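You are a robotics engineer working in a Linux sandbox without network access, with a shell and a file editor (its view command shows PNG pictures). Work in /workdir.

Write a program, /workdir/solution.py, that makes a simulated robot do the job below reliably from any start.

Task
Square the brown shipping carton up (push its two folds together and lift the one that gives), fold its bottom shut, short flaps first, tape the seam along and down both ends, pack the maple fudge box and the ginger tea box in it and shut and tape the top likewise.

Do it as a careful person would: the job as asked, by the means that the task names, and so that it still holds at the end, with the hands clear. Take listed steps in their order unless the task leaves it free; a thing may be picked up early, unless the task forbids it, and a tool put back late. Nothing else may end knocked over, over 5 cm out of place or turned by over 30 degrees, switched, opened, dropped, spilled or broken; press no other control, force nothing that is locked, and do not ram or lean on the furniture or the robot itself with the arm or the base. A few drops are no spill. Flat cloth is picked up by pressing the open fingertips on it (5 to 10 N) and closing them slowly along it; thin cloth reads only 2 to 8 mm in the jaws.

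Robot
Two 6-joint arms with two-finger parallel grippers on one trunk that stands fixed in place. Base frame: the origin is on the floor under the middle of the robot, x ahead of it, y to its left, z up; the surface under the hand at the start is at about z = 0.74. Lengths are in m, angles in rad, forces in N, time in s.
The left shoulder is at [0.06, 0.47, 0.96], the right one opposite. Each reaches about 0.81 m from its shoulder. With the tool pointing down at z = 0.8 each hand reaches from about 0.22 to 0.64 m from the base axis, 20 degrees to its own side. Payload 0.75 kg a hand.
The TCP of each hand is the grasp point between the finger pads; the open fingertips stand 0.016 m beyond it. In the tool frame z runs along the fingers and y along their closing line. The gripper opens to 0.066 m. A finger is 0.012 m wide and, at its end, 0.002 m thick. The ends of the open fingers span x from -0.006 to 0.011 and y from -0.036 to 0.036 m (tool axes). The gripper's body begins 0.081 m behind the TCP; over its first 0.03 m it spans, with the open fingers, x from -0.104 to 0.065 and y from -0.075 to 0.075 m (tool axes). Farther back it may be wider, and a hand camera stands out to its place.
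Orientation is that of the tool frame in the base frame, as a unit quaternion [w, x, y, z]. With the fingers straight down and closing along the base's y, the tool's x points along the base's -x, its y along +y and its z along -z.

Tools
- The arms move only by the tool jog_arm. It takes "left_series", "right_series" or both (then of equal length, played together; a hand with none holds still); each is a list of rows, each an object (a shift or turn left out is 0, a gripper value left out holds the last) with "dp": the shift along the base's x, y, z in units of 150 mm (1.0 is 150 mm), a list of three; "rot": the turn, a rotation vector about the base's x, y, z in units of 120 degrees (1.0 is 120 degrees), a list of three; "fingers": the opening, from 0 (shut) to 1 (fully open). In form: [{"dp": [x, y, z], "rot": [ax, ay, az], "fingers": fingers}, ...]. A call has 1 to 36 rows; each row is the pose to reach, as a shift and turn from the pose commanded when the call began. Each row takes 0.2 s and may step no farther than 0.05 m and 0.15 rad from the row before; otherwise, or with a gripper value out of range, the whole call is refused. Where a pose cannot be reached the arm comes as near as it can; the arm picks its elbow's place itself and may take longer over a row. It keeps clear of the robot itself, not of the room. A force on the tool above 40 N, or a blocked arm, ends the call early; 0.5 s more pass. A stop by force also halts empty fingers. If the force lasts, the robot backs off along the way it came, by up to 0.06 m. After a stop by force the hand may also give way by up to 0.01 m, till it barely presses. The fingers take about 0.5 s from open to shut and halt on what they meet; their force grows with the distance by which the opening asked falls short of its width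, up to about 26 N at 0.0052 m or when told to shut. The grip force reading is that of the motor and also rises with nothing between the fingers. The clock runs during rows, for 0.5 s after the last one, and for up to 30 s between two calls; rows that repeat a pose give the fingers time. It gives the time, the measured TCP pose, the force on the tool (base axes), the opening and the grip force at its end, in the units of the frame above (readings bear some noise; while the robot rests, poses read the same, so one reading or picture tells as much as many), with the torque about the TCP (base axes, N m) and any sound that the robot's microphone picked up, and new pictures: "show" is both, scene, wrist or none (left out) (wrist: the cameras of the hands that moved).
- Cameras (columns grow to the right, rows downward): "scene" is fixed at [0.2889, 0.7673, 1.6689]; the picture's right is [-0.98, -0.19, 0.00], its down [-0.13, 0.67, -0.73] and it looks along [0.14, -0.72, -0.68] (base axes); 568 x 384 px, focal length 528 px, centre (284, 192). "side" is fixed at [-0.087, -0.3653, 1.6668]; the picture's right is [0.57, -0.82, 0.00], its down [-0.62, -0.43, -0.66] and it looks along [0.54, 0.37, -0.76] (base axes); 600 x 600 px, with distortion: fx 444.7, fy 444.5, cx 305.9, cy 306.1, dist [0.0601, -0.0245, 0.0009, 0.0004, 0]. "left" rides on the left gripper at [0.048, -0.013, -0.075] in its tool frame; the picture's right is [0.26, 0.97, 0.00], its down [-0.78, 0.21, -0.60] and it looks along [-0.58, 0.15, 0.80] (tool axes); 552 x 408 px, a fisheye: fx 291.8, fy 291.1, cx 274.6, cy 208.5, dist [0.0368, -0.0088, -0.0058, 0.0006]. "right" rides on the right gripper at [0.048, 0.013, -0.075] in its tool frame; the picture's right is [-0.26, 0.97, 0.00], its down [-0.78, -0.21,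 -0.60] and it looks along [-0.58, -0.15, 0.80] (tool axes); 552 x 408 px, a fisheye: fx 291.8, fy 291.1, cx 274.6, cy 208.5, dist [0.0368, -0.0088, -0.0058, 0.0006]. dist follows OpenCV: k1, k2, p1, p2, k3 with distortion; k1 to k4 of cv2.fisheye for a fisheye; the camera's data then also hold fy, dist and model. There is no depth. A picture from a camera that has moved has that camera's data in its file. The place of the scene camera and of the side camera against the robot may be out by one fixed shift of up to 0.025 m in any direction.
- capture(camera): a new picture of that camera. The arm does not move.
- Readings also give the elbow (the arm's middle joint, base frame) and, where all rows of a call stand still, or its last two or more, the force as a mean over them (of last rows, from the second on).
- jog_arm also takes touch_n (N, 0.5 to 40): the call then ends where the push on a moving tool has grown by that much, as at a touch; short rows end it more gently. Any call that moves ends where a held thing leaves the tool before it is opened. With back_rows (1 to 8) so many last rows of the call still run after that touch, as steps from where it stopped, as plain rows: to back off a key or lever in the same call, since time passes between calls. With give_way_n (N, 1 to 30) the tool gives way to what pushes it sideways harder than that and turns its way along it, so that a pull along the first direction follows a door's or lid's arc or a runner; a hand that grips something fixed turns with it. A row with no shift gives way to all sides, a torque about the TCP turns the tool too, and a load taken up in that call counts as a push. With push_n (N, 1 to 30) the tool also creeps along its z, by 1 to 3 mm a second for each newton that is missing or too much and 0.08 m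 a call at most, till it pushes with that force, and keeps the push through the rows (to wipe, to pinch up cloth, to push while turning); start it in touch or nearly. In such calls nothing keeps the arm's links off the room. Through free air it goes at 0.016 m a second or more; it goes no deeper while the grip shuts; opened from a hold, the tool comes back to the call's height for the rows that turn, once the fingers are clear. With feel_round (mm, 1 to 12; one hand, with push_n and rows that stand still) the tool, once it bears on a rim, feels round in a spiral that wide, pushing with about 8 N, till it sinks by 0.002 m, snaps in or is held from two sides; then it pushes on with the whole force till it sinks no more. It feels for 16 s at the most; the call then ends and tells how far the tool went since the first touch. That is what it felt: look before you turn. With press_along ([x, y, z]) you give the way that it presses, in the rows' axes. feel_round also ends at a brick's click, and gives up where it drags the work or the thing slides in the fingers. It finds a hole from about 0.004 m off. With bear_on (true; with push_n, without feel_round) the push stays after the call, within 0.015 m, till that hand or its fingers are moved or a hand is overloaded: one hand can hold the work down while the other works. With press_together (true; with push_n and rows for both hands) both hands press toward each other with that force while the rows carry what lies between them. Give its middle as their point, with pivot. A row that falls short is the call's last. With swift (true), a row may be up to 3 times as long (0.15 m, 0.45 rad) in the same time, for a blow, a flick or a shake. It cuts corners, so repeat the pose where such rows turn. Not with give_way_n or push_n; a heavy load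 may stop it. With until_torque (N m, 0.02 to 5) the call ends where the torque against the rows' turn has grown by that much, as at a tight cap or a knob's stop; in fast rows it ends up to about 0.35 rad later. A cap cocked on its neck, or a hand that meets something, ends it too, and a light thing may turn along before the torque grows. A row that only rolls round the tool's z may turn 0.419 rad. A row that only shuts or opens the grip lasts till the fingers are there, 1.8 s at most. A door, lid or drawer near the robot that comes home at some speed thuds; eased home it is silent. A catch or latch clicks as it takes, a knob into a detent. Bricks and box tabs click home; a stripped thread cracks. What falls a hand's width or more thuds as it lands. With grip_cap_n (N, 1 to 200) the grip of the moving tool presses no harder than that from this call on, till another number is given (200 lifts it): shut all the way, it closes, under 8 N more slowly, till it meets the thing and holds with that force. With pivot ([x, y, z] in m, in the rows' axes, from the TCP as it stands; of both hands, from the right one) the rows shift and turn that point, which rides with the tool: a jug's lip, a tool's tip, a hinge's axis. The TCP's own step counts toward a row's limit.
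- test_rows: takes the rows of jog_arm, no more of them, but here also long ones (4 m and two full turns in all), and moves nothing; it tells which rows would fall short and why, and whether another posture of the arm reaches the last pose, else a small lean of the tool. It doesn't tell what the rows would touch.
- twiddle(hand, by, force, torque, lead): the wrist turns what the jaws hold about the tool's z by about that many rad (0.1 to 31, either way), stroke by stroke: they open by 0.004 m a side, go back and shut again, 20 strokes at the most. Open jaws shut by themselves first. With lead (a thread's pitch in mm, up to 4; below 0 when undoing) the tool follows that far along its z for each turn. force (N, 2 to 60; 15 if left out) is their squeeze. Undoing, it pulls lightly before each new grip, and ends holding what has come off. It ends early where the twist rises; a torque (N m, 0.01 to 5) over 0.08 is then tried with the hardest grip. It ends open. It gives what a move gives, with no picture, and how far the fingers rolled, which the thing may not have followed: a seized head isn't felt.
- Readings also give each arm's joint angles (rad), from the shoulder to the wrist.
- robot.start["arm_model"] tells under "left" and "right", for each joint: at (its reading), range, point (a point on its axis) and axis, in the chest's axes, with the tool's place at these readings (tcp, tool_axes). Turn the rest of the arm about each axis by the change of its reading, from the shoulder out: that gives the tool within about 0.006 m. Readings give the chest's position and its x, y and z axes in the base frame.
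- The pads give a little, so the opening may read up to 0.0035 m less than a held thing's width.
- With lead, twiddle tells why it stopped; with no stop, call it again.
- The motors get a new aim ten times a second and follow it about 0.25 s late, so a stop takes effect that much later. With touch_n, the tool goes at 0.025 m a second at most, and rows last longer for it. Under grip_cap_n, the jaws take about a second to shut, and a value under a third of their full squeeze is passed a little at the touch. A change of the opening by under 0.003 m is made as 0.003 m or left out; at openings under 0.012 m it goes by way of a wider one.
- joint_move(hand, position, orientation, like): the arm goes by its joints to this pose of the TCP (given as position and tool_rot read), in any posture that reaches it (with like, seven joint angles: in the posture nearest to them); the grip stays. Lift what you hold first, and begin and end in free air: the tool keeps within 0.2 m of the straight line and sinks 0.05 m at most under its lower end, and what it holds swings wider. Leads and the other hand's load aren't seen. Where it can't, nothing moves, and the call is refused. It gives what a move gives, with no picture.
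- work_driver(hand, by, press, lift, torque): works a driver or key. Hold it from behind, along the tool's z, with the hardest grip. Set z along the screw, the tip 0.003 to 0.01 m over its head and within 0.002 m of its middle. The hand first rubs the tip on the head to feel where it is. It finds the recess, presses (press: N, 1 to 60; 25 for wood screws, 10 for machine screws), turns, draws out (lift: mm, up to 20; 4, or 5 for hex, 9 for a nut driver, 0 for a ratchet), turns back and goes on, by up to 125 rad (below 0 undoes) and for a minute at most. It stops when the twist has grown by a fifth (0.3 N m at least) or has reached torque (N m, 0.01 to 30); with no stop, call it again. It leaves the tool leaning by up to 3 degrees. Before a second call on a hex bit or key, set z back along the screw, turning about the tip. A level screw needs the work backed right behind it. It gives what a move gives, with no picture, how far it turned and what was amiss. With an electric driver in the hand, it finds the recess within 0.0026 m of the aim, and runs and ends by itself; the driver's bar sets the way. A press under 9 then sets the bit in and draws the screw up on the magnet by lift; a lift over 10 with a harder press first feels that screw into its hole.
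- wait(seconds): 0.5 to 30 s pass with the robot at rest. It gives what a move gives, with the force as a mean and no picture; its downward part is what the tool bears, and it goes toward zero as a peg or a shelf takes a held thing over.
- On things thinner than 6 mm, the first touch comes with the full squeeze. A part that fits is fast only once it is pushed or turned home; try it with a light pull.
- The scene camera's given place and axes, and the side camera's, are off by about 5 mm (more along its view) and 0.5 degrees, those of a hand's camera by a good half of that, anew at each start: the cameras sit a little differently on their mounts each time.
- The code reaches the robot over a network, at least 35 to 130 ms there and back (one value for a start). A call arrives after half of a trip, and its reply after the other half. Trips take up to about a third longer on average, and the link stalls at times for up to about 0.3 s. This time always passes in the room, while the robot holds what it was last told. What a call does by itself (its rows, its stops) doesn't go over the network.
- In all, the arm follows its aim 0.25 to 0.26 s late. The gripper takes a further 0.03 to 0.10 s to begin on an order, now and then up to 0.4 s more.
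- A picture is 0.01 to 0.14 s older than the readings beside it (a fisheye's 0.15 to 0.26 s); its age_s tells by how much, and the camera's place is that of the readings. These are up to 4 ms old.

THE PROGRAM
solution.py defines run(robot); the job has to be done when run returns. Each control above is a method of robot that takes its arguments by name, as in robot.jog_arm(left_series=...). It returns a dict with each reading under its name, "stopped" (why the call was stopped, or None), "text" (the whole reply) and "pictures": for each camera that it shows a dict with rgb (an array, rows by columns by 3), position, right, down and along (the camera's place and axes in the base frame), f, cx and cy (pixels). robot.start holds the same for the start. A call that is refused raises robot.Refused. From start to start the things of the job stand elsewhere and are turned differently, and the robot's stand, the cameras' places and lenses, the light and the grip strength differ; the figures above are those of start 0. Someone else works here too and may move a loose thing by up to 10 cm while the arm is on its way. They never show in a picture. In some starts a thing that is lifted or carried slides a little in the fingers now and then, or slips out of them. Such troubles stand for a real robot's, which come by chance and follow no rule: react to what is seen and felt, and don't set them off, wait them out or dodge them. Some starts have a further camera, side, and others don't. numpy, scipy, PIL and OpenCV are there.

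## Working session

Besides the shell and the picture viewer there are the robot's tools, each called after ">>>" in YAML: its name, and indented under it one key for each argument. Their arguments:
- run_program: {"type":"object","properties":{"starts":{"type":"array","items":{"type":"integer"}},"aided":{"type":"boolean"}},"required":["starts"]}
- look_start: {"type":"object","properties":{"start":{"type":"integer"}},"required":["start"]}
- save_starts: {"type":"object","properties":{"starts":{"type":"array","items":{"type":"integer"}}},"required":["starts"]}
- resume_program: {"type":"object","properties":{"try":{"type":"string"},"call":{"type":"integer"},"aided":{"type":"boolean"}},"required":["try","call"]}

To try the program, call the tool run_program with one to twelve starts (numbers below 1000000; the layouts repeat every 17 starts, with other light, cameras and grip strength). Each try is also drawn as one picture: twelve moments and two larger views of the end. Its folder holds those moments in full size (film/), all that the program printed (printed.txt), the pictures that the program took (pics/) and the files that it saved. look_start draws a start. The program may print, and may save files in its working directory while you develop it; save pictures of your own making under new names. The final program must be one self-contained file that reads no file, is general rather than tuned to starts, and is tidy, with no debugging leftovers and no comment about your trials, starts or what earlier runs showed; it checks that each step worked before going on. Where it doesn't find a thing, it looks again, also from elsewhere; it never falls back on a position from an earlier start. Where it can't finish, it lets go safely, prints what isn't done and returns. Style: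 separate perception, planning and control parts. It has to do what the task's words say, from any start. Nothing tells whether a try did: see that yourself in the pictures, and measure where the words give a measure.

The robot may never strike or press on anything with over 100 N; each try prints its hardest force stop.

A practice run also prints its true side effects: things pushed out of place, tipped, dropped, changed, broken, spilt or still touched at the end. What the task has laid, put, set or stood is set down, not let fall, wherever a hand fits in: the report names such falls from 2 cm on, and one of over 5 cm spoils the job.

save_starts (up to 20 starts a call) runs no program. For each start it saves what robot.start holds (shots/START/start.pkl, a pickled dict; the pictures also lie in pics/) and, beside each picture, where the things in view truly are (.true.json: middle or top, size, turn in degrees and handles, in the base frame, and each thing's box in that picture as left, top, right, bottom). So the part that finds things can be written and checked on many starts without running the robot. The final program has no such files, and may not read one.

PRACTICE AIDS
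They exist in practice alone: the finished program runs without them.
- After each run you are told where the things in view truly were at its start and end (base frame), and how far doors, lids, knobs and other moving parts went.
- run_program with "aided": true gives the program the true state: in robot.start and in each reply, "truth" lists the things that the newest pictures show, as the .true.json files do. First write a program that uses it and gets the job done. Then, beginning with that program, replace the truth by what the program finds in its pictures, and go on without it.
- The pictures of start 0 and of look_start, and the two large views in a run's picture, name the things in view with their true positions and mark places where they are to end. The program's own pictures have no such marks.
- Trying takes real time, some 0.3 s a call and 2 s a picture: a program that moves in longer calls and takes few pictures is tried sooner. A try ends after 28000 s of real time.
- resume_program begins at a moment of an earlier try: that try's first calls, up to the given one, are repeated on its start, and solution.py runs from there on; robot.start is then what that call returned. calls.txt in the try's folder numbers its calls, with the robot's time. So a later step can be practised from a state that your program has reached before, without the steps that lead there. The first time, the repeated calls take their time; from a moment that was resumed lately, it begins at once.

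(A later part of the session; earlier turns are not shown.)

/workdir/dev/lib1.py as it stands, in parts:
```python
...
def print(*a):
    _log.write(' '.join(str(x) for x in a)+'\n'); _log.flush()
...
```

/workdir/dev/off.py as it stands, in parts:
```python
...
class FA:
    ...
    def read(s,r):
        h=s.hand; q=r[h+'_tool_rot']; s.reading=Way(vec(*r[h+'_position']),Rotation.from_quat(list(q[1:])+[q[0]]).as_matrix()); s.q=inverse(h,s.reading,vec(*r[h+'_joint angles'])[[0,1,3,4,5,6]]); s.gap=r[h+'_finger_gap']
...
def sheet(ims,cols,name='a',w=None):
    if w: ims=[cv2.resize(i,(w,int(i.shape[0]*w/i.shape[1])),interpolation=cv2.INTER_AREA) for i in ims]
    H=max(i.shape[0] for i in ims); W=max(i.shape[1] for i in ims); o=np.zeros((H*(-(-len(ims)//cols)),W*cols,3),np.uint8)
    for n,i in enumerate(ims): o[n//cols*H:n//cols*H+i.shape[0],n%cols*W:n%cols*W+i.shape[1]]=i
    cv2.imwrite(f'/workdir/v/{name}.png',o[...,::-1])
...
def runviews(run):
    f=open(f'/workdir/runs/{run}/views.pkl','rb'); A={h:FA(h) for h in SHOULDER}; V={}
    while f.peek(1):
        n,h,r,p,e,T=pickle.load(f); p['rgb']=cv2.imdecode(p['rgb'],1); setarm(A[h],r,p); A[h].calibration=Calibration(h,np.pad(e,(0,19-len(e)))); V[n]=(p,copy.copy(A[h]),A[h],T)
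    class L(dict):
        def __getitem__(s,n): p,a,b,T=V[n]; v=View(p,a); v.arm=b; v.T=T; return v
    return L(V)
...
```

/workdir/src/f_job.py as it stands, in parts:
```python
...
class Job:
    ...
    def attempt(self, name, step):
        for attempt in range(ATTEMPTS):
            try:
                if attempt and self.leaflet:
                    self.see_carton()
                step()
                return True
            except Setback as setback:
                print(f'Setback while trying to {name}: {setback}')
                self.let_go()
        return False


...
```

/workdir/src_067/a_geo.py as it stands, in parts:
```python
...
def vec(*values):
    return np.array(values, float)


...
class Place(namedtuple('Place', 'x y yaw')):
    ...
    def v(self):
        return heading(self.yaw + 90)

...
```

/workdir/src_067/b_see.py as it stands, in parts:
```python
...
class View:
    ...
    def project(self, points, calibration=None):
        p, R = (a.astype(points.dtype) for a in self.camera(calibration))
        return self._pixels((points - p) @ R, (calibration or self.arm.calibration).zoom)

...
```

>>> run_program:
  starts: [1,5,7,11,14,15]
  aided: true

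```text
start 1: the program ran to its end; ended at 566 s after 360 calls; force stops 0; side effects: parcel tray was pushed out of place; parcel fudge was dropped, not set down; parcel tea was dropped, not set down; maple fudge box was let fall 12 cm into its place; ginger tea box was let fall 17 cm into its place; picture: runs/068_start1/film.png
truly, at the start (base frame, m): brown shipping carton middle [0.511, -0.21, 0.742], turned -94.0 degrees; maple fudge box middle [0.469, 0.084, 0.78], turned 132.0 degrees; brown shipping carton inside top [0.466, -0.206, 0.818], turned -94.0 degrees; ginger tea box middle [0.556, 0.162, 0.779], turned 132.0 degrees; brown shipping carton front bottom flap middle [0.422, -0.203, 0.742], turned to 0.0 degrees (shut 90.0, open 0.0); brown shipping carton left bottom flap middle [0.429, -0.168, 0.748], turned to 0.0 degrees (shut 90.0, open 0.0); brown shipping carton back bottom flap middle [0.411, -0.352, 0.751], turned to 0.0 degrees (shut 90.0, open 0.0); brown shipping carton left wall middle [0.514, -0.175, 0.748], turned to 2.0 degrees (shut 90.0, open 0.0); brown shipping carton back wall middle [0.499, -0.359, 0.751], turned to 178.0 degrees (shut 90.0, open 0.0); brown shipping carton right bottom flap middle [0.412, -0.388, 0.744], turned to -0.0 degrees (shut 90.0, open 0.0); brown shipping carton right wall middle [0.496, -0.394, 0.744], turned to 2.0 degrees (shut 90.0, open 0.0); brown shipping carton left top flap middle [0.598, -0.181, 0.748], turned to 0.0 degrees (shut 90.0, open 0.0); brown shipping carton front top flap middle [0.599, -0.217, 0.742], turned to 0.0 degrees (shut 90.0, open 0.0); brown shipping carton back top flap middle [0.588, -0.366, 0.751], turned to 0.0 degrees (shut 90.0, open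 0.0); brown shipping carton right top flap middle [0.581, -0.401, 0.744], turned to -0.0 degrees (shut 90.0, open 0.0); treat tray middle [0.515, 0.125, 0.745], turned 132.0 degrees
truly, at the end (base frame, m): brown shipping carton middle [0.333, -0.054, 0.866], turned -90.0 degrees; maple fudge box middle [0.417, 0.355, 0.78], turned 133.0 degrees; brown shipping carton inside top [0.41, -0.054, 0.911], turned -90.0 degrees; ginger tea box middle [0.492, 0.418, 0.779], turned 131.0 degrees; brown shipping carton right bottom flap middle [0.41, -0.167, 0.951], turned to -0.0 degrees (shut 90.0, open 0.0); brown shipping carton left bottom flap middle [0.41, 0.057, 0.951], turned to 0.3 degrees (shut 90.0, open 0.0); red tape gun middle [0.622, -0.37, 0.805], turned -171.0 degrees; brown shipping carton right wall middle [0.411, -0.167, 0.866], turned to 89.4 degrees (shut 90.0, open 0.0); brown shipping carton back bottom flap middle [0.487, -0.055, 0.955], turned to 0.6 degrees (shut 90.0, open 0.0); brown shipping carton left wall middle [0.41, 0.057, 0.866], turned to 89.4 degrees (shut 90.0, open 0.0); brown shipping carton front bottom flap middle [0.334, -0.054, 0.955], turned to 0.4 degrees (shut 90.0, open 0.0); brown shipping carton back wall middle [0.487, -0.055, 0.866], turned to 90.6 degrees (shut 90.0, open 0.0); brown shipping carton right top flap middle [0.41, -0.167, 0.782], turned to -0.0 degrees (shut 90.0, open 0.0); carton leaflet middle [0.836, -0.315, 0.873], turned -99.0 degrees; brown shipping carton left top flap middle [0.41, 0.057, 0.782], turned to 0.0 degrees (shut 90.0, open 0.0); brown shipping carton back top flap middle [0.487, -0.055, 0.778], turned to 0.4 degrees (shut 90.0, open 0.0)
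truly, parts that move: brown shipping carton front bottom flap turns from 90 (shut) to 0 (open) degrees: 0 at the start, 0 to 0.4 on the way, 0.4 at the end; brown shipping carton left bottom flap turns from 90 (shut) to 0 (open) degrees: 0 at the start, 0 to 0.4 on the way, 0.3 at the end; brown shipping carton back bottom flap turns from 90 (shut) to 0 (open) degrees: 0 at the start, -4.5 to 0.6 on the way, 0.6 at the end; brown shipping carton left wall turns from 90 (shut) to 0 (open) degrees: 2 at the start, 2 to 135 on the way, 89.4 at the end; brown shipping carton back wall turns from 90 (shut) to 0 (open) degrees: 178 at the start, 45 to 178 on the way, 90.6 at the end; brown shipping carton right bottom flap turns from 90 (shut) to 0 (open) degrees: -0 at the start, -0 to -0 on the way, -0 at the end; brown shipping carton right wall turns from 90 (shut) to 0 (open) degrees: 2 at the start, 2 to 135 on the way, 89.4 at the end; brown shipping carton left top flap turns from 90 (shut) to 0 (open) degrees: 0 at the start, 0 to 0 on the way, 0 at the end

start 5: the program ran to its end; ended at 662 s after 406 calls; force stops 0; side effects: parcel tray was pushed out of place; parcel fudge was dropped, not set down; parcel tea was dropped, not set down; maple fudge box was let fall 14 cm into its place; ginger tea box was let fall 10 cm into its place; picture: runs/068_start5/film.png
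truly, at the start (base frame, m): brown shipping carton middle [0.472, -0.147, 0.742], turned -69.0 degrees; maple fudge box middle [0.526, 0.177, 0.78], turned 64.0 degrees; brown shipping carton inside top [0.431, -0.164, 0.818], turned -69.0 degrees; ginger tea box middle [0.631, 0.126, 0.779], turned 64.0 degrees; brown shipping carton front bottom flap middle [0.39, -0.18, 0.742], turned to 0.0 degrees (shut 90.0, open 0.0); brown shipping carton back bottom flap middle [0.444, -0.319, 0.751], turned to 0.0 degrees (shut 90.0, open 0.0); brown shipping carton left bottom flap middle [0.38, -0.145, 0.748], turned to 0.0 degrees (shut 90.0, open 0.0); brown shipping carton right bottom flap middle [0.461, -0.351, 0.744], turned to -0.0 degrees (shut 90.0, open 0.0); brown shipping carton back wall middle [0.527, -0.287, 0.751], turned to 178.0 degrees (shut 90.0, open 0.0); brown shipping carton left wall middle [0.46, -0.115, 0.748], turned to 2.0 degrees (shut 90.0, open 0.0); brown shipping carton right wall middle [0.54, -0.32, 0.744], turned to 2.0 degrees (shut 90.0, open 0.0); brown shipping carton front top flap middle [0.555, -0.115, 0.742], turned to 0.0 degrees (shut 90.0, open 0.0); brown shipping carton left top flap middle [0.539, -0.084, 0.748], turned to 0.0 degrees (shut 90.0, open 0.0); brown shipping carton back top flap middle [0.61, -0.255, 0.751], turned to 0.0 degrees (shut 90.0, open 0.0); brown shipping carton right top flap middle [0.619, -0.289, 0.744], turned to -0.0 degrees (shut 90.0, open 0.0); red tape gun middle [0.509, -0.546, 0.769], turned -24.0 degrees
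truly, at the end (base frame, m): brown shipping carton middle [0.336, -0.059, 0.866], turned -91.0 degrees; maple fudge box middle [0.423, 0.389, 0.78], turned 61.0 degrees; brown shipping carton inside top [0.413, -0.06, 0.911], turned -91.0 degrees; ginger tea box middle [0.514, 0.349, 0.779], turned 64.0 degrees; brown shipping carton left bottom flap middle [0.415, 0.051, 0.951], turned to 0.0 degrees (shut 90.0, open 0.0); brown shipping carton left wall middle [0.415, 0.051, 0.866], turned to 89.3 degrees (shut 90.0, open 0.0); brown shipping carton front bottom flap middle [0.336, -0.059, 0.955], turned to 0.3 degrees (shut 90.0, open 0.0); red tape gun middle [0.413, -0.445, 0.817], turned -173.0 degrees; brown shipping carton back bottom flap middle [0.49, -0.063, 0.955], turned to 0.2 degrees (shut 90.0, open 0.0); brown shipping carton right bottom flap middle [0.411, -0.173, 0.951], turned to -0.0 degrees (shut 90.0, open 0.0); brown shipping carton left top flap middle [0.415, 0.051, 0.782], turned to 0.0 degrees (shut 90.0, open 0.0); brown shipping carton back wall middle [0.49, -0.063, 0.866], turned to 90.7 degrees (shut 90.0, open 0.0); brown shipping carton right wall middle [0.411, -0.173, 0.866], turned to 89.3 degrees (shut 90.0, open 0.0); carton leaflet middle [0.821, -0.253, 0.873], turned -84.0 degrees
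truly, parts that move: brown shipping carton front bottom flap turns from 90 (shut) to 0 (open) degrees: 0 at the start, 0 to 0.3 on the way, 0.3 at the end; brown shipping carton back bottom flap turns from 90 (shut) to 0 (open) degrees: 0 at the start, -5.3 to 0.2 on the way, 0.2 at the end; brown shipping carton left bottom flap turns from 90 (shut) to 0 (open) degrees: 0 at the start, 0 to 0 on the way, 0 at the end; brown shipping carton right bottom flap turns from 90 (shut) to 0 (open) degrees: -0 at the start, -0 to -0 on the way, -0 at the end; brown shipping carton back wall turns from 90 (shut) to 0 (open) degrees: 178 at the start, 45 to 178 on the way, 90.7 at the end; brown shipping carton left wall turns from 90 (shut) to 0 (open) degrees: 2 at the start, 2 to 135 on the way, 89.3 at the end; brown shipping carton right wall turns from 90 (shut) to 0 (open) degrees: 2 at the start, 2 to 135 on the way, 89.3 at the end; brown shipping carton front top flap turns from 90 (shut) to 0 (open) degrees: 0 at the start, 0 to 1.4 on the way, 1.4 at the end

start 7: the program ran to its end; ended at 447 s after 293 calls; force stops 0; side effects: parcel tray was pushed out of place; parcel fudge was dropped, not set down; parcel tea was dropped, not set down; maple fudge box was let fall 9 cm into its place; ginger tea box was let fall 10 cm into its place; picture: runs/068_start7/film.png
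truly, at the start (base frame, m): maple fudge box middle [0.53, 0.206, 0.78], turned -15.0 degrees; brown shipping carton inside top [0.383, -0.198, 0.818], turned -78.0 degrees; ginger tea box middle [0.5, 0.092, 0.779], turned -15.0 degrees; brown shipping carton left bottom flap middle [0.336, -0.171, 0.748], turned to 0.0 degrees (shut 90.0, open 0.0); brown shipping carton front bottom flap middle [0.34, -0.207, 0.742], turned to 0.0 degrees (shut 90.0, open 0.0); brown shipping carton left wall middle [0.42, -0.154, 0.748], turned to 2.0 degrees (shut 90.0, open 0.0); brown shipping carton back bottom flap middle [0.37, -0.353, 0.751], turned to 0.0 degrees (shut 90.0, open 0.0); brown shipping carton left top flap middle [0.503, -0.137, 0.748], turned to 0.0 degrees (shut 90.0, open 0.0); brown shipping carton front top flap middle [0.514, -0.171, 0.742], turned to 0.0 degrees (shut 90.0, open 0.0); brown shipping carton back wall middle [0.457, -0.335, 0.751], turned to 178.0 degrees (shut 90.0, open 0.0); brown shipping carton back top flap middle [0.544, -0.317, 0.751], turned to 0.0 degrees (shut 90.0, open 0.0)
truly, at the end (base frame, m): brown shipping carton middle [0.329, -0.05, 0.866], turned -89.0 degrees; maple fudge box middle [0.47, 0.442, 0.78], turned -15.0 degrees; brown shipping carton inside top [0.406, -0.05, 0.911], turned -89.0 degrees; ginger tea box middle [0.438, 0.329, 0.779], turned -14.0 degrees; brown shipping carton left bottom flap middle [0.405, 0.061, 0.951], turned to 0.0 degrees (shut 90.0, open 0.0); brown shipping carton left wall middle [0.405, 0.061, 0.866], turned to 89.2 degrees (shut 90.0, open 0.0); brown shipping carton front bottom flap middle [0.329, -0.05, 0.955], turned to 0.3 degrees (shut 90.0, open 0.0);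 red tape gun middle [0.816, -0.545, 0.767], turned 176.0 degrees; brown shipping carton back bottom flap middle [0.482, -0.051, 0.955], turned to 0.0 degrees (shut 90.0, open 0.0); brown shipping carton left top flap middle [0.405, 0.061, 0.782], turned to 0.0 degrees (shut 90.0, open 0.0); brown shipping carton back wall middle [0.483, -0.051, 0.866], turned to 90.8 degrees (shut 90.0, open 0.0); carton leaflet middle [0.845, -0.256, 0.873], turned -68.0 degrees; brown shipping carton right bottom flap middle [0.407, -0.162, 0.951], turned to -0.0 degrees (shut 90.0, open 0.0)
truly, parts that move: brown shipping carton left bottom flap turns from 90 (shut) to 0 (open) degrees: 0 at the start, 0 to 0 on the way, 0 at the end; brown shipping carton front bottom flap turns from 90 (shut) to 0 (open) degrees: 0 at the start, 0 to 0.3 on the way, 0.3 at the end; brown shipping carton left wall turns from 90 (shut) to 0 (open) degrees: 2 at the start, 2 to 135 on the way, 89.2 at the end; brown shipping carton back bottom flap turns from 90 (shut) to 0 (open) degrees: 0 at the start, -4.6 to 0 on the way, 0 at the end; brown shipping carton left top flap turns from 90 (shut) to 0 (open) degrees: 0 at the start, 0 to 0 on the way, 0 at the end; brown shipping carton front top flap turns from 90 (shut) to 0 (open) degrees: 0 at the start, 0 to 1.4 on the way, 1.4 at the end; brown shipping carton back wall turns from 90 (shut) to 0 (open) degrees: 178 at the start, 45 to 178 on the way, 90.8 at the end; brown shipping carton back top flap turns from 90 (shut) to 0 (open) degrees: 0 at the start, 0 to 0.1 on the way, 0.1 at the end

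start 11: the program ran to its end; ended at 521 s after 335 calls; force stops 0; side effects: parcel tea broken; parcel tray was pushed out of place; parcel fudge was dropped, not set down; parcel tea was dropped, not set down; maple fudge box was let fall 14 cm into its place; ginger tea box was let fall 12 cm into its place; picture: runs/068_start11/film.png
truly, at the start (base frame, m): brown shipping carton middle [0.426, -0.159, 0.742], turned -79.0 degrees; maple fudge box middle [0.488, 0.198, 0.78], turned 36.0 degrees; brown shipping carton inside top [0.383, -0.168, 0.818], turned -79.0 degrees; ginger tea box middle [0.558, 0.104, 0.779], turned 36.0 degrees; treat tray middle [0.525, 0.148, 0.745], turned 36.0 degrees; brown shipping carton left bottom flap middle [0.336, -0.141, 0.748], turned to 0.0 degrees (shut 90.0, open 0.0); brown shipping carton front bottom flap middle [0.339, -0.176, 0.742], turned to 0.0 degrees (shut 90.0, open 0.0); brown shipping carton left wall middle [0.42, -0.125, 0.748], turned to 2.0 degrees (shut 90.0, open 0.0); brown shipping carton back bottom flap middle [0.367, -0.323, 0.751], turned to 0.0 degrees (shut 90.0, open 0.0); brown shipping carton left top flap middle [0.503, -0.109, 0.748], turned to 0.0 degrees (shut 90.0, open 0.0); brown shipping carton back wall middle [0.454, -0.307, 0.751], turned to 178.0 degrees (shut 90.0, open 0.0); brown shipping carton front top flap middle [0.514, -0.143, 0.742], turned to 0.0 degrees (shut 90.0, open 0.0); brown shipping carton right bottom flap middle [0.378, -0.357, 0.744], turned to -0.0 degrees (shut 90.0, open 0.0); brown shipping carton right wall middle [0.461, -0.341, 0.744], turned to 2.0 degrees (shut 90.0, open 0.0); brown shipping carton back top flap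 middle [0.542, -0.29, 0.751], turned to 0.0 degrees (shut 90.0, open 0.0); brown shipping carton right top flap middle [0.544, -0.325, 0.744], turned to -0.0 degrees (shut 90.0, open 0.0)
truly, at the end (base frame, m): brown shipping carton middle [0.331, -0.059, 0.866], turned -90.0 degrees; maple fudge box middle [0.428, 0.435, 0.78], turned 39.0 degrees; brown shipping carton inside top [0.408, -0.059, 0.911], turned -90.0 degrees; ginger tea box middle [0.495, 0.34, 0.779], turned 36.0 degrees; brown shipping carton left bottom flap middle [0.408, 0.052, 0.951], turned to 0.0 degrees (shut 90.0, open 0.0); red tape gun middle [0.718, -0.395, 0.789], turned -161.0 degrees; brown shipping carton left wall middle [0.408, 0.052, 0.866], turned to 89.4 degrees (shut 90.0, open 0.0); brown shipping carton front bottom flap middle [0.331, -0.059, 0.955], turned to 0.2 degrees (shut 90.0, open 0.0); brown shipping carton back bottom flap middle [0.485, -0.061, 0.955], turned to 0.2 degrees (shut 90.0, open 0.0); brown shipping carton right bottom flap middle [0.407, -0.172, 0.951], turned to -0.0 degrees (shut 90.0, open 0.0); brown shipping carton right wall middle [0.408, -0.172, 0.866], turned to 89.4 degrees (shut 90.0, open 0.0); brown shipping carton left top flap middle [0.408, 0.052, 0.782], turned to 0.0 degrees (shut 90.0, open 0.0); brown shipping carton back wall middle [0.485, -0.061, 0.866], turned to 90.6 degrees (shut 90.0, open 0.0); carton leaflet middle [0.941, -0.273, 0.873], turned -67.0 degrees
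truly, parts that move: brown shipping carton left bottom flap turns from 90 (shut) to 0 (open) degrees: 0 at the start, 0 to 0 on the way, 0 at the end; brown shipping carton front bottom flap turns from 90 (shut) to 0 (open) degrees: 0 at the start, 0 to 0.2 on the way, 0.2 at the end; brown shipping carton left wall turns from 90 (shut) to 0 (open) degrees: 2 at the start, 2 to 135 on the way, 89.4 at the end; brown shipping carton back bottom flap turns from 90 (shut) to 0 (open) degrees: 0 at the start, -4.1 to 0.2 on the way, 0.2 at the end; brown shipping carton left top flap turns from 90 (shut) to 0 (open) degrees: 0 at the start, 0 to 0 on the way, 0 at the end; brown shipping carton back wall turns from 90 (shut) to 0 (open) degrees: 178 at the start, 45 to 178 on the way, 90.6 at the end; brown shipping carton front top flap turns from 90 (shut) to 0 (open) degrees: 0 at the start, 0 to 1.4 on the way, 1.4 at the end; brown shipping carton right bottom flap turns from 90 (shut) to 0 (open) degrees: -0 at the start, -0 to -0 on the way, -0 at the end

start 14: the program ran to its end; ended at 552 s after 341 calls; force stops 0; side effects: parcel tray was pushed out of place; parcel fudge was dropped, not set down; parcel tea was dropped, not set down; maple fudge box was let fall 17 cm into its place; ginger tea box was let fall 12 cm into its place; picture: runs/068_start14/film.png
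truly, at the start (base frame, m): brown shipping carton middle [0.47, -0.025, 0.742], turned -90.0 degrees; maple fudge box middle [0.441, 0.257, 0.78], turned 108.0 degrees; brown shipping carton inside top [0.425, -0.025, 0.818], turned -90.0 degrees; ginger tea box middle [0.552, 0.293, 0.779], turned 108.0 degrees; brown shipping carton back bottom flap middle [0.381, -0.175, 0.751], turned to 0.0 degrees (shut 90.0, open 0.0); brown shipping carton front bottom flap middle [0.381, -0.025, 0.742], turned to 0.0 degrees (shut 90.0, open 0.0); brown shipping carton left bottom flap middle [0.385, 0.01, 0.748], turned to 0.0 degrees (shut 90.0, open 0.0); brown shipping carton back wall middle [0.47, -0.175, 0.751], turned to 178.0 degrees (shut 90.0, open 0.0); brown shipping carton left wall middle [0.47, 0.01, 0.748], turned to 2.0 degrees (shut 90.0, open 0.0); brown shipping carton back top flap middle [0.559, -0.175, 0.751], turned to 0.0 degrees (shut 90.0, open 0.0); brown shipping carton front top flap middle [0.559, -0.025, 0.742], turned to 0.0 degrees (shut 90.0, open 0.0); brown shipping carton left top flap middle [0.555, 0.01, 0.748], turned to 0.0 degrees (shut 90.0, open 0.0); treat tray middle [0.5, 0.276, 0.745], turned 108.0 degrees; red tape gun middle [0.51, -0.419, 0.769], turned 0.0 degrees
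truly, at the end (base frame, m): brown shipping carton middle [0.328, -0.049, 0.866], turned -90.0 degrees; maple fudge box middle [0.394, 0.464, 0.78], turned 111.0 degrees; brown shipping carton inside top [0.405, -0.048, 0.911], turned -90.0 degrees; ginger tea box middle [0.51, 0.496, 0.779], turned 109.0 degrees; brown shipping carton left bottom flap middle [0.405, 0.061, 0.951], turned to 0.0 degrees (shut 90.0, open 0.0); red tape gun middle [0.697, -0.459, 0.767], turned -169.0 degrees; brown shipping carton left wall middle [0.405, 0.061, 0.866], turned to 87.9 degrees (shut 90.0, open 0.0); brown shipping carton front bottom flap middle [0.328, -0.049, 0.955], turned to 0.0 degrees (shut 90.0, open 0.0); brown shipping carton back bottom flap middle [0.482, -0.054, 0.955], turned to 0.2 degrees (shut 90.0, open 0.0); brown shipping carton left top flap middle [0.405, 0.061, 0.782], turned to 0.0 degrees (shut 90.0, open 0.0); brown shipping carton back wall middle [0.482, -0.054, 0.866], turned to 92.1 degrees (shut 90.0, open 0.0); brown shipping carton right bottom flap middle [0.405, -0.163, 0.951], turned to -0.0 degrees (shut 90.0, open 0.0)
truly, parts that move: brown shipping carton back bottom flap turns from 90 (shut) to 0 (open) degrees: 0 at the start, -5.9 to 0.2 on the way, 0.2 at the end; brown shipping carton front bottom flap turns from 90 (shut) to 0 (open) degrees: 0 at the start, 0 to 0 on the way, 0 at the end; brown shipping carton left bottom flap turns from 90 (shut) to 0 (open) degrees: 0 at the start, 0 to 0 on the way, 0 at the end; brown shipping carton back wall turns from 90 (shut) to 0 (open) degrees: 178 at the start, 45 to 178 on the way, 92.1 at the end; brown shipping carton left wall turns from 90 (shut) to 0 (open) degrees: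 2 at the start, 2 to 135 on the way, 87.9 at the end; brown shipping carton back top flap turns from 90 (shut) to 0 (open) degrees: 0 at the start, 0 to 0 on the way, 0 at the end; brown shipping carton front top flap turns from 90 (shut) to 0 (open) degrees: 0 at the start, 0 to 1.3 on the way, 1.3 at the end; brown shipping carton left top flap turns from 90 (shut) to 0 (open) degrees: 0 at the start, 0 to 0 on the way, 0 at the end

start 15: the program ran to its end; ended at 857 s after 530 calls; force stops 0; side effects: parcel tray was pushed out of place; parcel fudge was dropped, not set down; parcel tea was dropped, not set down; maple fudge box was let fall 16 cm into its place; ginger tea box was let fall 16 cm into its place; picture: runs/068_start15/film.png
truly, at the start (base frame, m): brown shipping carton middle [0.356, -0.097, 0.742], turned -87.0 degrees; maple fudge box middle [0.416, 0.182, 0.78], turned 87.0 degrees; brown shipping carton inside top [0.311, -0.099, 0.818], turned -87.0 degrees; ginger tea box middle [0.533, 0.176, 0.779], turned 87.0 degrees; brown shipping carton left bottom flap middle [0.269, -0.066, 0.748], turned to 0.0 degrees (shut 90.0, open 0.0); brown shipping carton front bottom flap middle [0.267, -0.101, 0.742], turned to 0.0 degrees (shut 90.0, open 0.0); brown shipping carton left wall middle [0.354, -0.061, 0.748], turned to 2.0 degrees (shut 90.0, open 0.0); brown shipping carton back bottom flap middle [0.274, -0.251, 0.751], turned to 0.0 degrees (shut 90.0, open 0.0); brown shipping carton left top flap middle [0.439, -0.057, 0.748], turned to 0.0 degrees (shut 90.0, open 0.0); brown shipping carton back wall middle [0.363, -0.246, 0.751], turned to 178.0 degrees (shut 90.0, open 0.0); brown shipping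 carton front top flap middle [0.444, -0.092, 0.742], turned to 0.0 degrees (shut 90.0, open 0.0); brown shipping carton right bottom flap middle [0.28, -0.285, 0.744], turned to -0.0 degrees (shut 90.0, open 0.0); brown shipping carton right wall middle [0.364, -0.282, 0.744], turned to 2.0 degrees (shut 90.0, open 0.0); treat tray middle [0.478, 0.179, 0.745], turned 87.0 degrees; brown shipping carton back top flap middle [0.452, -0.242, 0.751], turned to 0.0 degrees (shut 90.0, open 0.0); brown shipping carton right top flap middle [0.449, -0.277, 0.744], turned to -0.0 degrees (shut 90.0, open 0.0)
truly, at the end (base frame, m): brown shipping carton middle [0.331, -0.086, 0.866], turned -90.0 degrees; maple fudge box middle [0.38, 0.274, 0.815], turned 95.0 degrees; brown shipping carton inside top [0.408, -0.086, 0.911], turned -90.0 degrees; ginger tea box middle [0.492, 0.336, 0.779], turned 89.0 degrees; brown shipping carton right bottom flap middle [0.409, -0.199, 0.951], turned to 0.0 degrees (shut 90.0, open 0.0); brown shipping carton left bottom flap middle [0.408, 0.023, 0.951], turned to 1.3 degrees (shut 90.0, open 0.0); brown shipping carton back bottom flap middle [0.485, -0.089, 0.955], turned to 0.2 degrees (shut 90.0, open 0.0); brown shipping carton right wall middle [0.409, -0.199, 0.866], turned to 88.6 degrees (shut 90.0, open 0.0); brown shipping carton back wall middle [0.485, -0.089, 0.866], turned to 91.4 degrees (shut 90.0, open 0.0); brown shipping carton left wall middle [0.408, 0.024, 0.866], turned to 88.6 degrees (shut 90.0, open 0.0); brown shipping carton front bottom flap middle [0.332, -0.086, 0.955], turned to 0.4 degrees (shut 90.0, open 0.0); brown shipping carton right top flap middle [0.409, -0.199, 0.782], turned to -0.0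 degrees (shut 90.0, open 0.0); red tape gun middle [0.757, -0.479, 0.789], turned 162.0 degrees; brown shipping carton back top flap middle [0.485, -0.089, 0.778], turned to 0.2 degrees (shut 90.0, open 0.0); brown shipping carton left top flap middle [0.408, 0.024, 0.782], turned to 0.3 degrees (shut 90.0, open 0.0); carton leaflet middle [0.841, -0.17, 0.873], turned -65.0 degrees
truly, parts that move: brown shipping carton left bottom flap turns from 90 (shut) to 0 (open) degrees: 0 at the start, 0 to 1.3 on the way, 1.3 at the end; brown shipping carton front bottom flap turns from 90 (shut) to 0 (open) degrees: 0 at the start, 0 to 0.4 on the way, 0.4 at the end; brown shipping carton left wall turns from 90 (shut) to 0 (open) degrees: 2 at the start, 2 to 135 on the way, 88.6 at the end; brown shipping carton back bottom flap turns from 90 (shut) to 0 (open) degrees: 0 at the start, -3.3 to 0.2 on the way, 0.2 at the end; brown shipping carton left top flap turns from 90 (shut) to 0 (open) degrees: 0 at the start, 0 to 0.3 on the way, 0.3 at the end; brown shipping carton back wall turns from 90 (shut) to 0 (open) degrees: 178 at the start, 45 to 178 on the way, 91.4 at the end; brown shipping carton front top flap turns from 90 (shut) to 0 (open) degrees: 0 at the start, 0 to 1.4 on the way, 1.3 at the end; brown shipping carton right bottom flap turns from 90 (shut) to 0 (open) degrees: -0 at the start, -0 to -0 on the way, 0 at the end
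```

```bash
cd /workdir/runs; for d in 068_*; do echo "== $d"; sed -n '/STEP 5/,$p' $d/log.txt | grep -E "STEP.*gdrop|(orange|purple).*(over|, [0-9]+\)\])|red|SETB|FAIL|posture| (turn|lay|tip) " | sed "s/Setback while trying to//; s/[]['\"]//g" | cut -c1-110 | awk '{k=$0; sub(/^ *see +[0-9]+/,"",k); n=split(k,a," s0"); if (a[2]=="" || substr(a[2],4)!=p) print; p=substr(a[2],4)}' | head -24; done
```

```text
== 068_start1
  see  179 orange 0.09 (415,346) -48.7 s0.91 ((412,347,780), 131.0, 0)
  see  185 purple 0.09 (504,424) -48.7 s0.72 ((500,424,779), 131.0, 0)
  see  191 orange 0.09 (415,347) -48.6 s0.79 ((412,347,780), 131.0, 0)
  see  208 orange 0.09 (415,348) -48.1 s0.80 ((411,348,780), 132.0, 0)
  see  213 purple 0.09 (504,424) -48.9 s0.72 ((500,424,779), 131.0, 0)
  see  230 purple 0.09 (453,379) -48.4 s0.54 ((457,387,770), 131.0, 90)
  see  236 purple 0.09 (460,384) -48.8 s0.45 over, ((457,387,770), 131.0, 90)
  posture left (13,9,84,-7,82,-125) margin 0.04 reach 0.609
    243 tip l(-1,2,-1)g46.5  
  see  249 purple 0.09 (489,414) -49.1 s0.71 ((485,414,779), 131.0, 0)
  see  255 orange 0.09 (415,348) -48.1 s0.78 ((411,348,780), 132.0, 0)
  see  270 orange 0.09 (421,355) -46.9 s0.86 ((417,355,780), 133.0, 0)
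  see  276 purple 0.09 (489,414) -49.5 s0.75 ((485,414,779), 131.0, 0)
  see  292 purple 0.09 (497,418) -49.1 s0.71 ((492,418,779), 131.0, 0)
STEP 14 gdrop call 295 t 457 cpu 39
  see  298 red 0.03 (488,-621) -0.5 s0.70 ((482,-620,769), 0.0, 0)
  see  331 red 0.21000000000000002 (643,-391) -171.2 s0.38 over, ((622,-370,805), -171.0, 90)
SETBACK 331  gfix: the tape gun is not seen as it should be
  see  357 red 0.21000000000000002 (642,-391) -171.4 s0.38 over, ((622,-370,805), -171.0, 90)
SETBACK 357  gfix: the tape gun is not seen as it should be
FAIL
== 068_start11
  see  156 orange 0.09 (426,441) 35.4 s0.76 ((428,434,780), 36.0, 0)
  see  162 purple 0.09 (494,345) 35.8 s0.76 ((496,339,779), 36.0, 0)
  see  168 orange 0.09 (425,441) 35.8 s0.78 ((428,434,780), 36.0, 0)
  see  183 orange 0.09 (422,446) 40.3 s0.82 ((424,439,780), 40.0, 0)
  see  189 purple 0.09 (495,346) 35.8 s0.76 ((496,339,779), 36.0, 0)
  see  206 purple 0.09 (495,344) 35.8 s0.65 ((495,339,779), 36.0, 0)
  see  211 orange 0.09 (422,446) 40.4 s0.84 ((424,439,780), 40.0, 0)
  see  227 orange 0.09 (425,442) 39.2 s0.80 ((428,435,780), 39.0, 0)
  see  233 purple 0.09 (495,345) 35.7 s0.65 ((495,340,779), 35.0, 0)
  see  249 purple 0.09 (495,345) 36.3 s0.66 ((495,340,779), 36.0, 0)
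STEP 14 gdrop call 251 t 381 cpu 35
  see  254 red 0.03 (454,-575) 9.4 s0.70 ((444,-579,769), 9.0, 0)
  see  281 red 0.26 (800,-424) -102.2 s0.45 over, ((707,-389,823), -158.0, 90)
  posture right (8,80,18,0,37,-70) margin -1.00 reach 0.640
  posture right (8,80,18,0,37,110) margin -0.18 reach 0.640
  posture right (8,33,47,0,55,110) margin -0.18 reach 0.640
  see  306 red 0.21000000000000002 (871,-277) 44.2 s0.33 ((718,-395,789), -161.0, 90)
SETBACK 306  gfix: the tape gun is not seen as it should be
  see  332 red 0.21000000000000002 (720,-421) -140.5 s0.36 over, ((718,-395,789), -161.0, 90)
SETBACK 332  gfix: the tape gun is not seen as it should be
FAIL
== 068_start14
  see  147 orange 0.09 (403,457) -72.2 s0.87 ((395,459,780), 108.0, 0)
  see  153 purple 0.09 (518,490) -72.3 s0.71 ((506,493,779), 108.0, 0)
  see  159 orange 0.09 (404,456) -72.4 s0.91 ((395,459,780), 108.0, 0)
  see  174 orange 0.09 (404,455) -72.7 s0.90 ((393,458,780), 108.0, 0)
  see  179 purple 0.09 (517,490) -72.3 s0.73 ((506,493,779), 108.0, 0)
  see  195 purple 0.09 (517,491) -72.2 s0.72 ((507,494,779), 108.0, 0)
  see  200 orange 0.09 (404,455) -72.7 s0.91 ((393,458,780), 108.0, 0)
  see  217 orange 0.09 (404,461) -69.3 s0.90 ((394,464,780), 111.0, 0)
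  see  223 purple 0.09 (518,491) -72.0 s0.69 ((507,494,779), 108.0, 0)
  see  240 purple 0.09 (521,493) -70.9 s0.75 ((510,496,779), 109.0, 0)
STEP 14 gdrop call 243 t 372 cpu 39
  see  246 red 0.16 (521,-421) -0.4 s0.70 ((510,-419,769), 0.0, 0)
  posture right (5,28,110,0,42,-175) margin -0.00 reach 0.409
  see  258 red 0.03 (523,-401) -34.7 s0.74 ((512,-396,769), -35.0, 0)
  see  275 red 0.16 (614,-231) -167.8 s0.74 ((611,-226,769), -168.0, 0)
  posture right (24,61,49,-180,-40,11) margin -0.09 reach 0.579
  see  288 red 0.03 (527,-409) -43.8 s0.75 ((517,-403,769), -44.0, 0)
STEP 16 gdrop call 288 t 463 cpu 44
  see  291 red 0.03 (527,-409) -43.9 s0.75 ((517,-403,769), -44.0, 0)
  see  311 red 0.21000000000000002 (633,-450) -166.7 s0.70 over, ((633,-447,767), -165.0, 176)
  posture right (2,61,50,0,49,168) margin -1.00 reach 0.579
SETBACK 317  gfix: the tape guns handle is not in the fingers
  see  330 red 0.03 (668,-461) -173.9 s0.58 over, ((666,-461,767), -172.0, 176)
  posture right (0,64,46,0,40,174) margin -1.00 reach 0.578
== 068_start15
  see  138 orange 0.09 (401,335) -92.8 s0.59 ((393,338,780), 88.0, 0)
  see  144 purple 0.09 (520,329) -92.8 s0.70 ((510,335,779), 88.0, 0)
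  see  150 orange 0.09 (402,334) -92.6 s0.65 ((393,338,780), 88.0, 0)
  see  165 orange 0.09 (399,336) -92.9 s0.73 ((389,341,780), 88.0, 0)
  see  171 purple 0.09 (520,330) -92.8 s0.73 ((510,335,779), 88.0, 0)
  see  187 purple 0.09 (459,332) -93.2 s0.63 over, ((456,336,770), 88.0, 90)
  posture left (21,2,93,-3,77,-161) margin -0.02 reach 0.634
  see  212 purple 0.26 (437,296) -2.0 s0.56 ((456,336,770), 88.0, 90)
    221 tip l(-3,1,-1)g46.0 C(407,-51,866) az-89 w89 b t(0,0,1,0) 
  see  239 purple 0.09 (445,356) -1.9 s0.56 over, ((462,336,770), 89.0, 90)
SETBACK 245  x: the ginger tea box lies on its side
  see  256 purple 0.16 (462,330) 89.6 s0.41 ((462,336,770), 89.0, 90)
  see  265 orange 0.16 (258,355) -180.7 s0.42 over, ((380,274,815), 95.0, 84)
  see  268 orange 0.09 (328,448) -179.9 s0.52 ((380,274,815), 95.0, 84)
  see  291 purple 0.09 (458,336) 88.0 s0.50 over, ((462,336,770), 89.0, 90)
  see  297 purple 0.09 (448,330) 90.8 s0.46 ((462,336,770), 89.0, 90)
  see  320 purple 0.09 (459,337) 87.9 s0.51 over, ((462,336,770), 89.0, 90)
  posture left (19,11,82,-2,80,-163) margin -0.11 reach 0.681
  see  332 purple 0.09 (459,330) 87.5 s0.44 over, ((462,336,770), 89.0, 90)
  posture left (20,11,81,-2,80,-163) margin -0.10 reach 0.683
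    339 tip l(0,0,0)g45.8  
SETBACK 339  x: a move ended early (out of reach)
SETBACK 343  x: a move ended early (out of reach)
STEP 14 gdrop call 346 t 517 cpu 61
== 068_start5
  see  154 orange 0.09 (411,401) 62.9 s0.89 ((416,395,780), 63.0, 0)
  see  160 purple 0.09 (516,347) 62.8 s0.76 ((520,341,779), 63.0, 0)
  see  166 orange 0.09 (411,401) 62.8 s0.86 ((416,395,780), 63.0, 0)
  see  182 orange 0.09 (412,403) 62.6 s0.88 ((417,397,780), 62.0, 0)
  see  187 purple 0.09 (516,348) 63.0 s0.71 ((520,341,779), 63.0, 0)
  see  201 purple 0.09 (520,347) 63.0 s0.74 ((523,340,779), 63.0, 0)
  see  207 orange 0.09 (412,403) 62.6 s0.87 ((417,397,780), 62.0, 0)
  see  223 orange 0.09 (418,394) 61.7 s0.88 ((423,389,780), 61.0, 0)
  see  229 purple 0.09 (518,346) 63.0 s0.73 ((522,339,779), 63.0, 0)
  see  240 purple 0.09 (506,374) 64.6 s0.75 ((510,368,779), 64.0, 0)
  see  256 purple 0.09 (510,356) 63.9 s0.78 ((514,349,779), 64.0, 0)
STEP 14 gdrop call 259 t 394 cpu 36
  see  262 red 0.03 (521,-540) -23.2 s0.73 ((509,-546,769), -24.0, 0)
  see  282 red 0.21000000000000002 (528,-568) 139.5 s0.53 over, ((522,-578,767), 140.0, 176)
  see  291 red 0.03 (526,-567) 138.7 s0.50 over, ((521,-582,767), 140.0, 176)
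  see  302 red 0.03 (437,-445) 58.9 s0.53 over, ((424,-458,767), 60.0, 176)
    312 turn r(-1,3,0)g21.8  
    314 lay r(-1,1,6)g21.9  
  see  320 red 0.03 (408,-427) 59.1 s0.58 ((402,-437,769), 58.0, 0)
  posture right (-4,20,126,-180,-34,-63) margin -0.09 reach 0.462
  see  334 red 0.03 (525,-543) -23.0 s0.74 ((514,-549,769), -24.0, 0)
STEP 16 gdrop call 334 t 546 cpu 42
  see  337 red 0.03 (525,-543) -23.1 s0.74 ((514,-549,769), -24.0, 0)
  see  354 red 0.16 (628,-491) -9.8 s0.42 over, ((471,-443,827), -172.0, 90)
== 068_start7
  see  152 orange 0.09 (479,433) -16.7 s0.79 ((472,434,780), -16.0, 0)
  see  158 purple 0.09 (445,319) -17.0 s0.75 ((439,322,779), -16.0, 0)
  see  164 orange 0.09 (479,432) -16.1 s0.82 ((472,434,780), -16.0, 0)
  see  180 orange 0.09 (480,433) -16.1 s0.81 ((473,435,780), -16.0, 0)
  see  185 purple 0.09 (446,319) -16.7 s0.73 ((439,322,779), -16.0, 0)
  see  201 purple 0.09 (446,319) -16.7 s0.76 ((440,322,779), -16.0, 0)
  see  206 orange 0.09 (480,433) -16.2 s0.83 ((473,435,780), -16.0, 0)
  see  222 orange 0.09 (477,440) -15.0 s0.83 ((470,442,780), -15.0, 0)
  see  228 purple 0.09 (446,320) -16.9 s0.77 ((440,322,779), -16.0, 0)
  see  244 purple 0.09 (444,326) -14.5 s0.69 ((438,329,779), -14.0, 0)
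STEP 14 gdrop call 247 t 365 cpu 34
  see  250 red 0.03 (485,-612) -6.3 s0.74 ((480,-607,769), -6.0, 0)
  see  273 red 0.26 (817,-548) 174.6 s0.53 over, ((816,-545,767), 176.0, 176)
  posture right (-7,80,18,0,37,-2) margin -0.18 reach 0.691
  posture right (-7,80,18,0,37,178) margin -1.00 reach 0.691
  posture right (-7,33,47,0,55,-2) margin -0.18 reach 0.691
SETBACK 275  gfix: a move ended early (out of reach)
  see  287 red 0.03 (815,-551) 174.2 s0.59 over, ((816,-545,767), 176.0, 176)
  posture right (-7,80,18,0,37,-1) margin -0.18 reach 0.688
  posture right (-7,80,18,0,37,179) margin -1.00 reach 0.688
  posture right (-7,33,47,0,55,-1) margin -0.18 reach 0.688
SETBACK 289  gfix: a move ended early (out of reach)
FAIL
```

```bash
cd /workdir/dev; cat t5.py; python3 - <<'E'
exec(open('off.py').read())
ims=[]
for run,cs,nm in(('068_start1',(311,331),'red tape gun'),('068_start5',(354,400),'red tape gun'),('068_start11',(281,332),'red tape gun'),('068_start15',(500,528),'red tape gun'),('068_start15',(187,212,239,291),'ginger tea box'),('068_start1',(230,236),'ginger tea box'),('068_start15',(265,),'maple fudge box')):
    V=runviews(run)
    for c in cs:
        c=max(k for k in V if k<=c); v=V[c]; t=v.T[nm]; print(run,c,t['centre'],t['yaw'],t.get('foot_top_z'),t.get('handles'))
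        x,y=np.int32(v.project(vec(*t['centre']))); im=np.pad(np.uint8(v.rgb),((400,400),(400,400),(0,0))); ims.append(im[y+270:y+530,x+270:x+530])
sheet(ims,5)
E
```

```text
exec(open('off.py').read())
ims=[]
for a in sys.argv[2:]:
    run,cs=a.split(':'); V=runviews(run)
    for c in cs.split(','):
        k=min(V,key=lambda k:abs(k-int(c))); im=np.uint8(V[k].rgb); cv2.putText(im,'%s %d'%(run[4:],k),(5,20),0,.7,(255,255,0),2); ims.append(im)
sheet(ims,int(sys.argv[1]),w=400)
068_start1 304 [0.482, -0.62, 0.769] 0.0 [0.74, 0.798] [[0.389, -0.637, 0.769]]
068_start1 331 [0.622, -0.37, 0.805] -171.0 [0.734, 0.877] [[0.713, -0.355, 0.828]]
068_start5 354 [0.471, -0.443, 0.827] -172.0 [0.671, 0.983] [[0.519, -0.436, 0.908]]
068_start5 400 [0.413, -0.445, 0.817] -173.0 [0.694, 0.94] [[0.489, -0.435, 0.873]]
068_start11 281 [0.707, -0.389, 0.823] -158.0 [0.683, 0.962] [[0.769, -0.364, 0.891]]
068_start11 332 [0.718, -0.395, 0.789] -161.0 [0.676, 0.903] [[0.806, -0.364, 0.772]]
068_start15 498 [0.757, -0.479, 0.789] 162.0 [0.676, 0.903] [[0.846, -0.507, 0.772]]
068_start15 527 [0.757, -0.479, 0.789] 162.0 [0.676, 0.903] [[0.846, -0.507, 0.772]]
068_start15 187 [0.456, 0.336, 0.77] 88.0 [0.744, 0.796] None
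068_start15 212 [0.456, 0.336, 0.77] 88.0 [0.744, 0.796] None
068_start15 239 [0.462, 0.336, 0.77] 89.0 [0.744, 0.796] None
068_start15 291 [0.462, 0.336, 0.77] 89.0 [0.744, 0.796] None
068_start1 230 [0.457, 0.387, 0.77] 131.0 [0.744, 0.796] None
068_start1 236 [0.457, 0.387, 0.77] 131.0 [0.744, 0.796] None
068_start15 265 [0.38, 0.274, 0.815] 95.0 [0.744, 0.886] None
```

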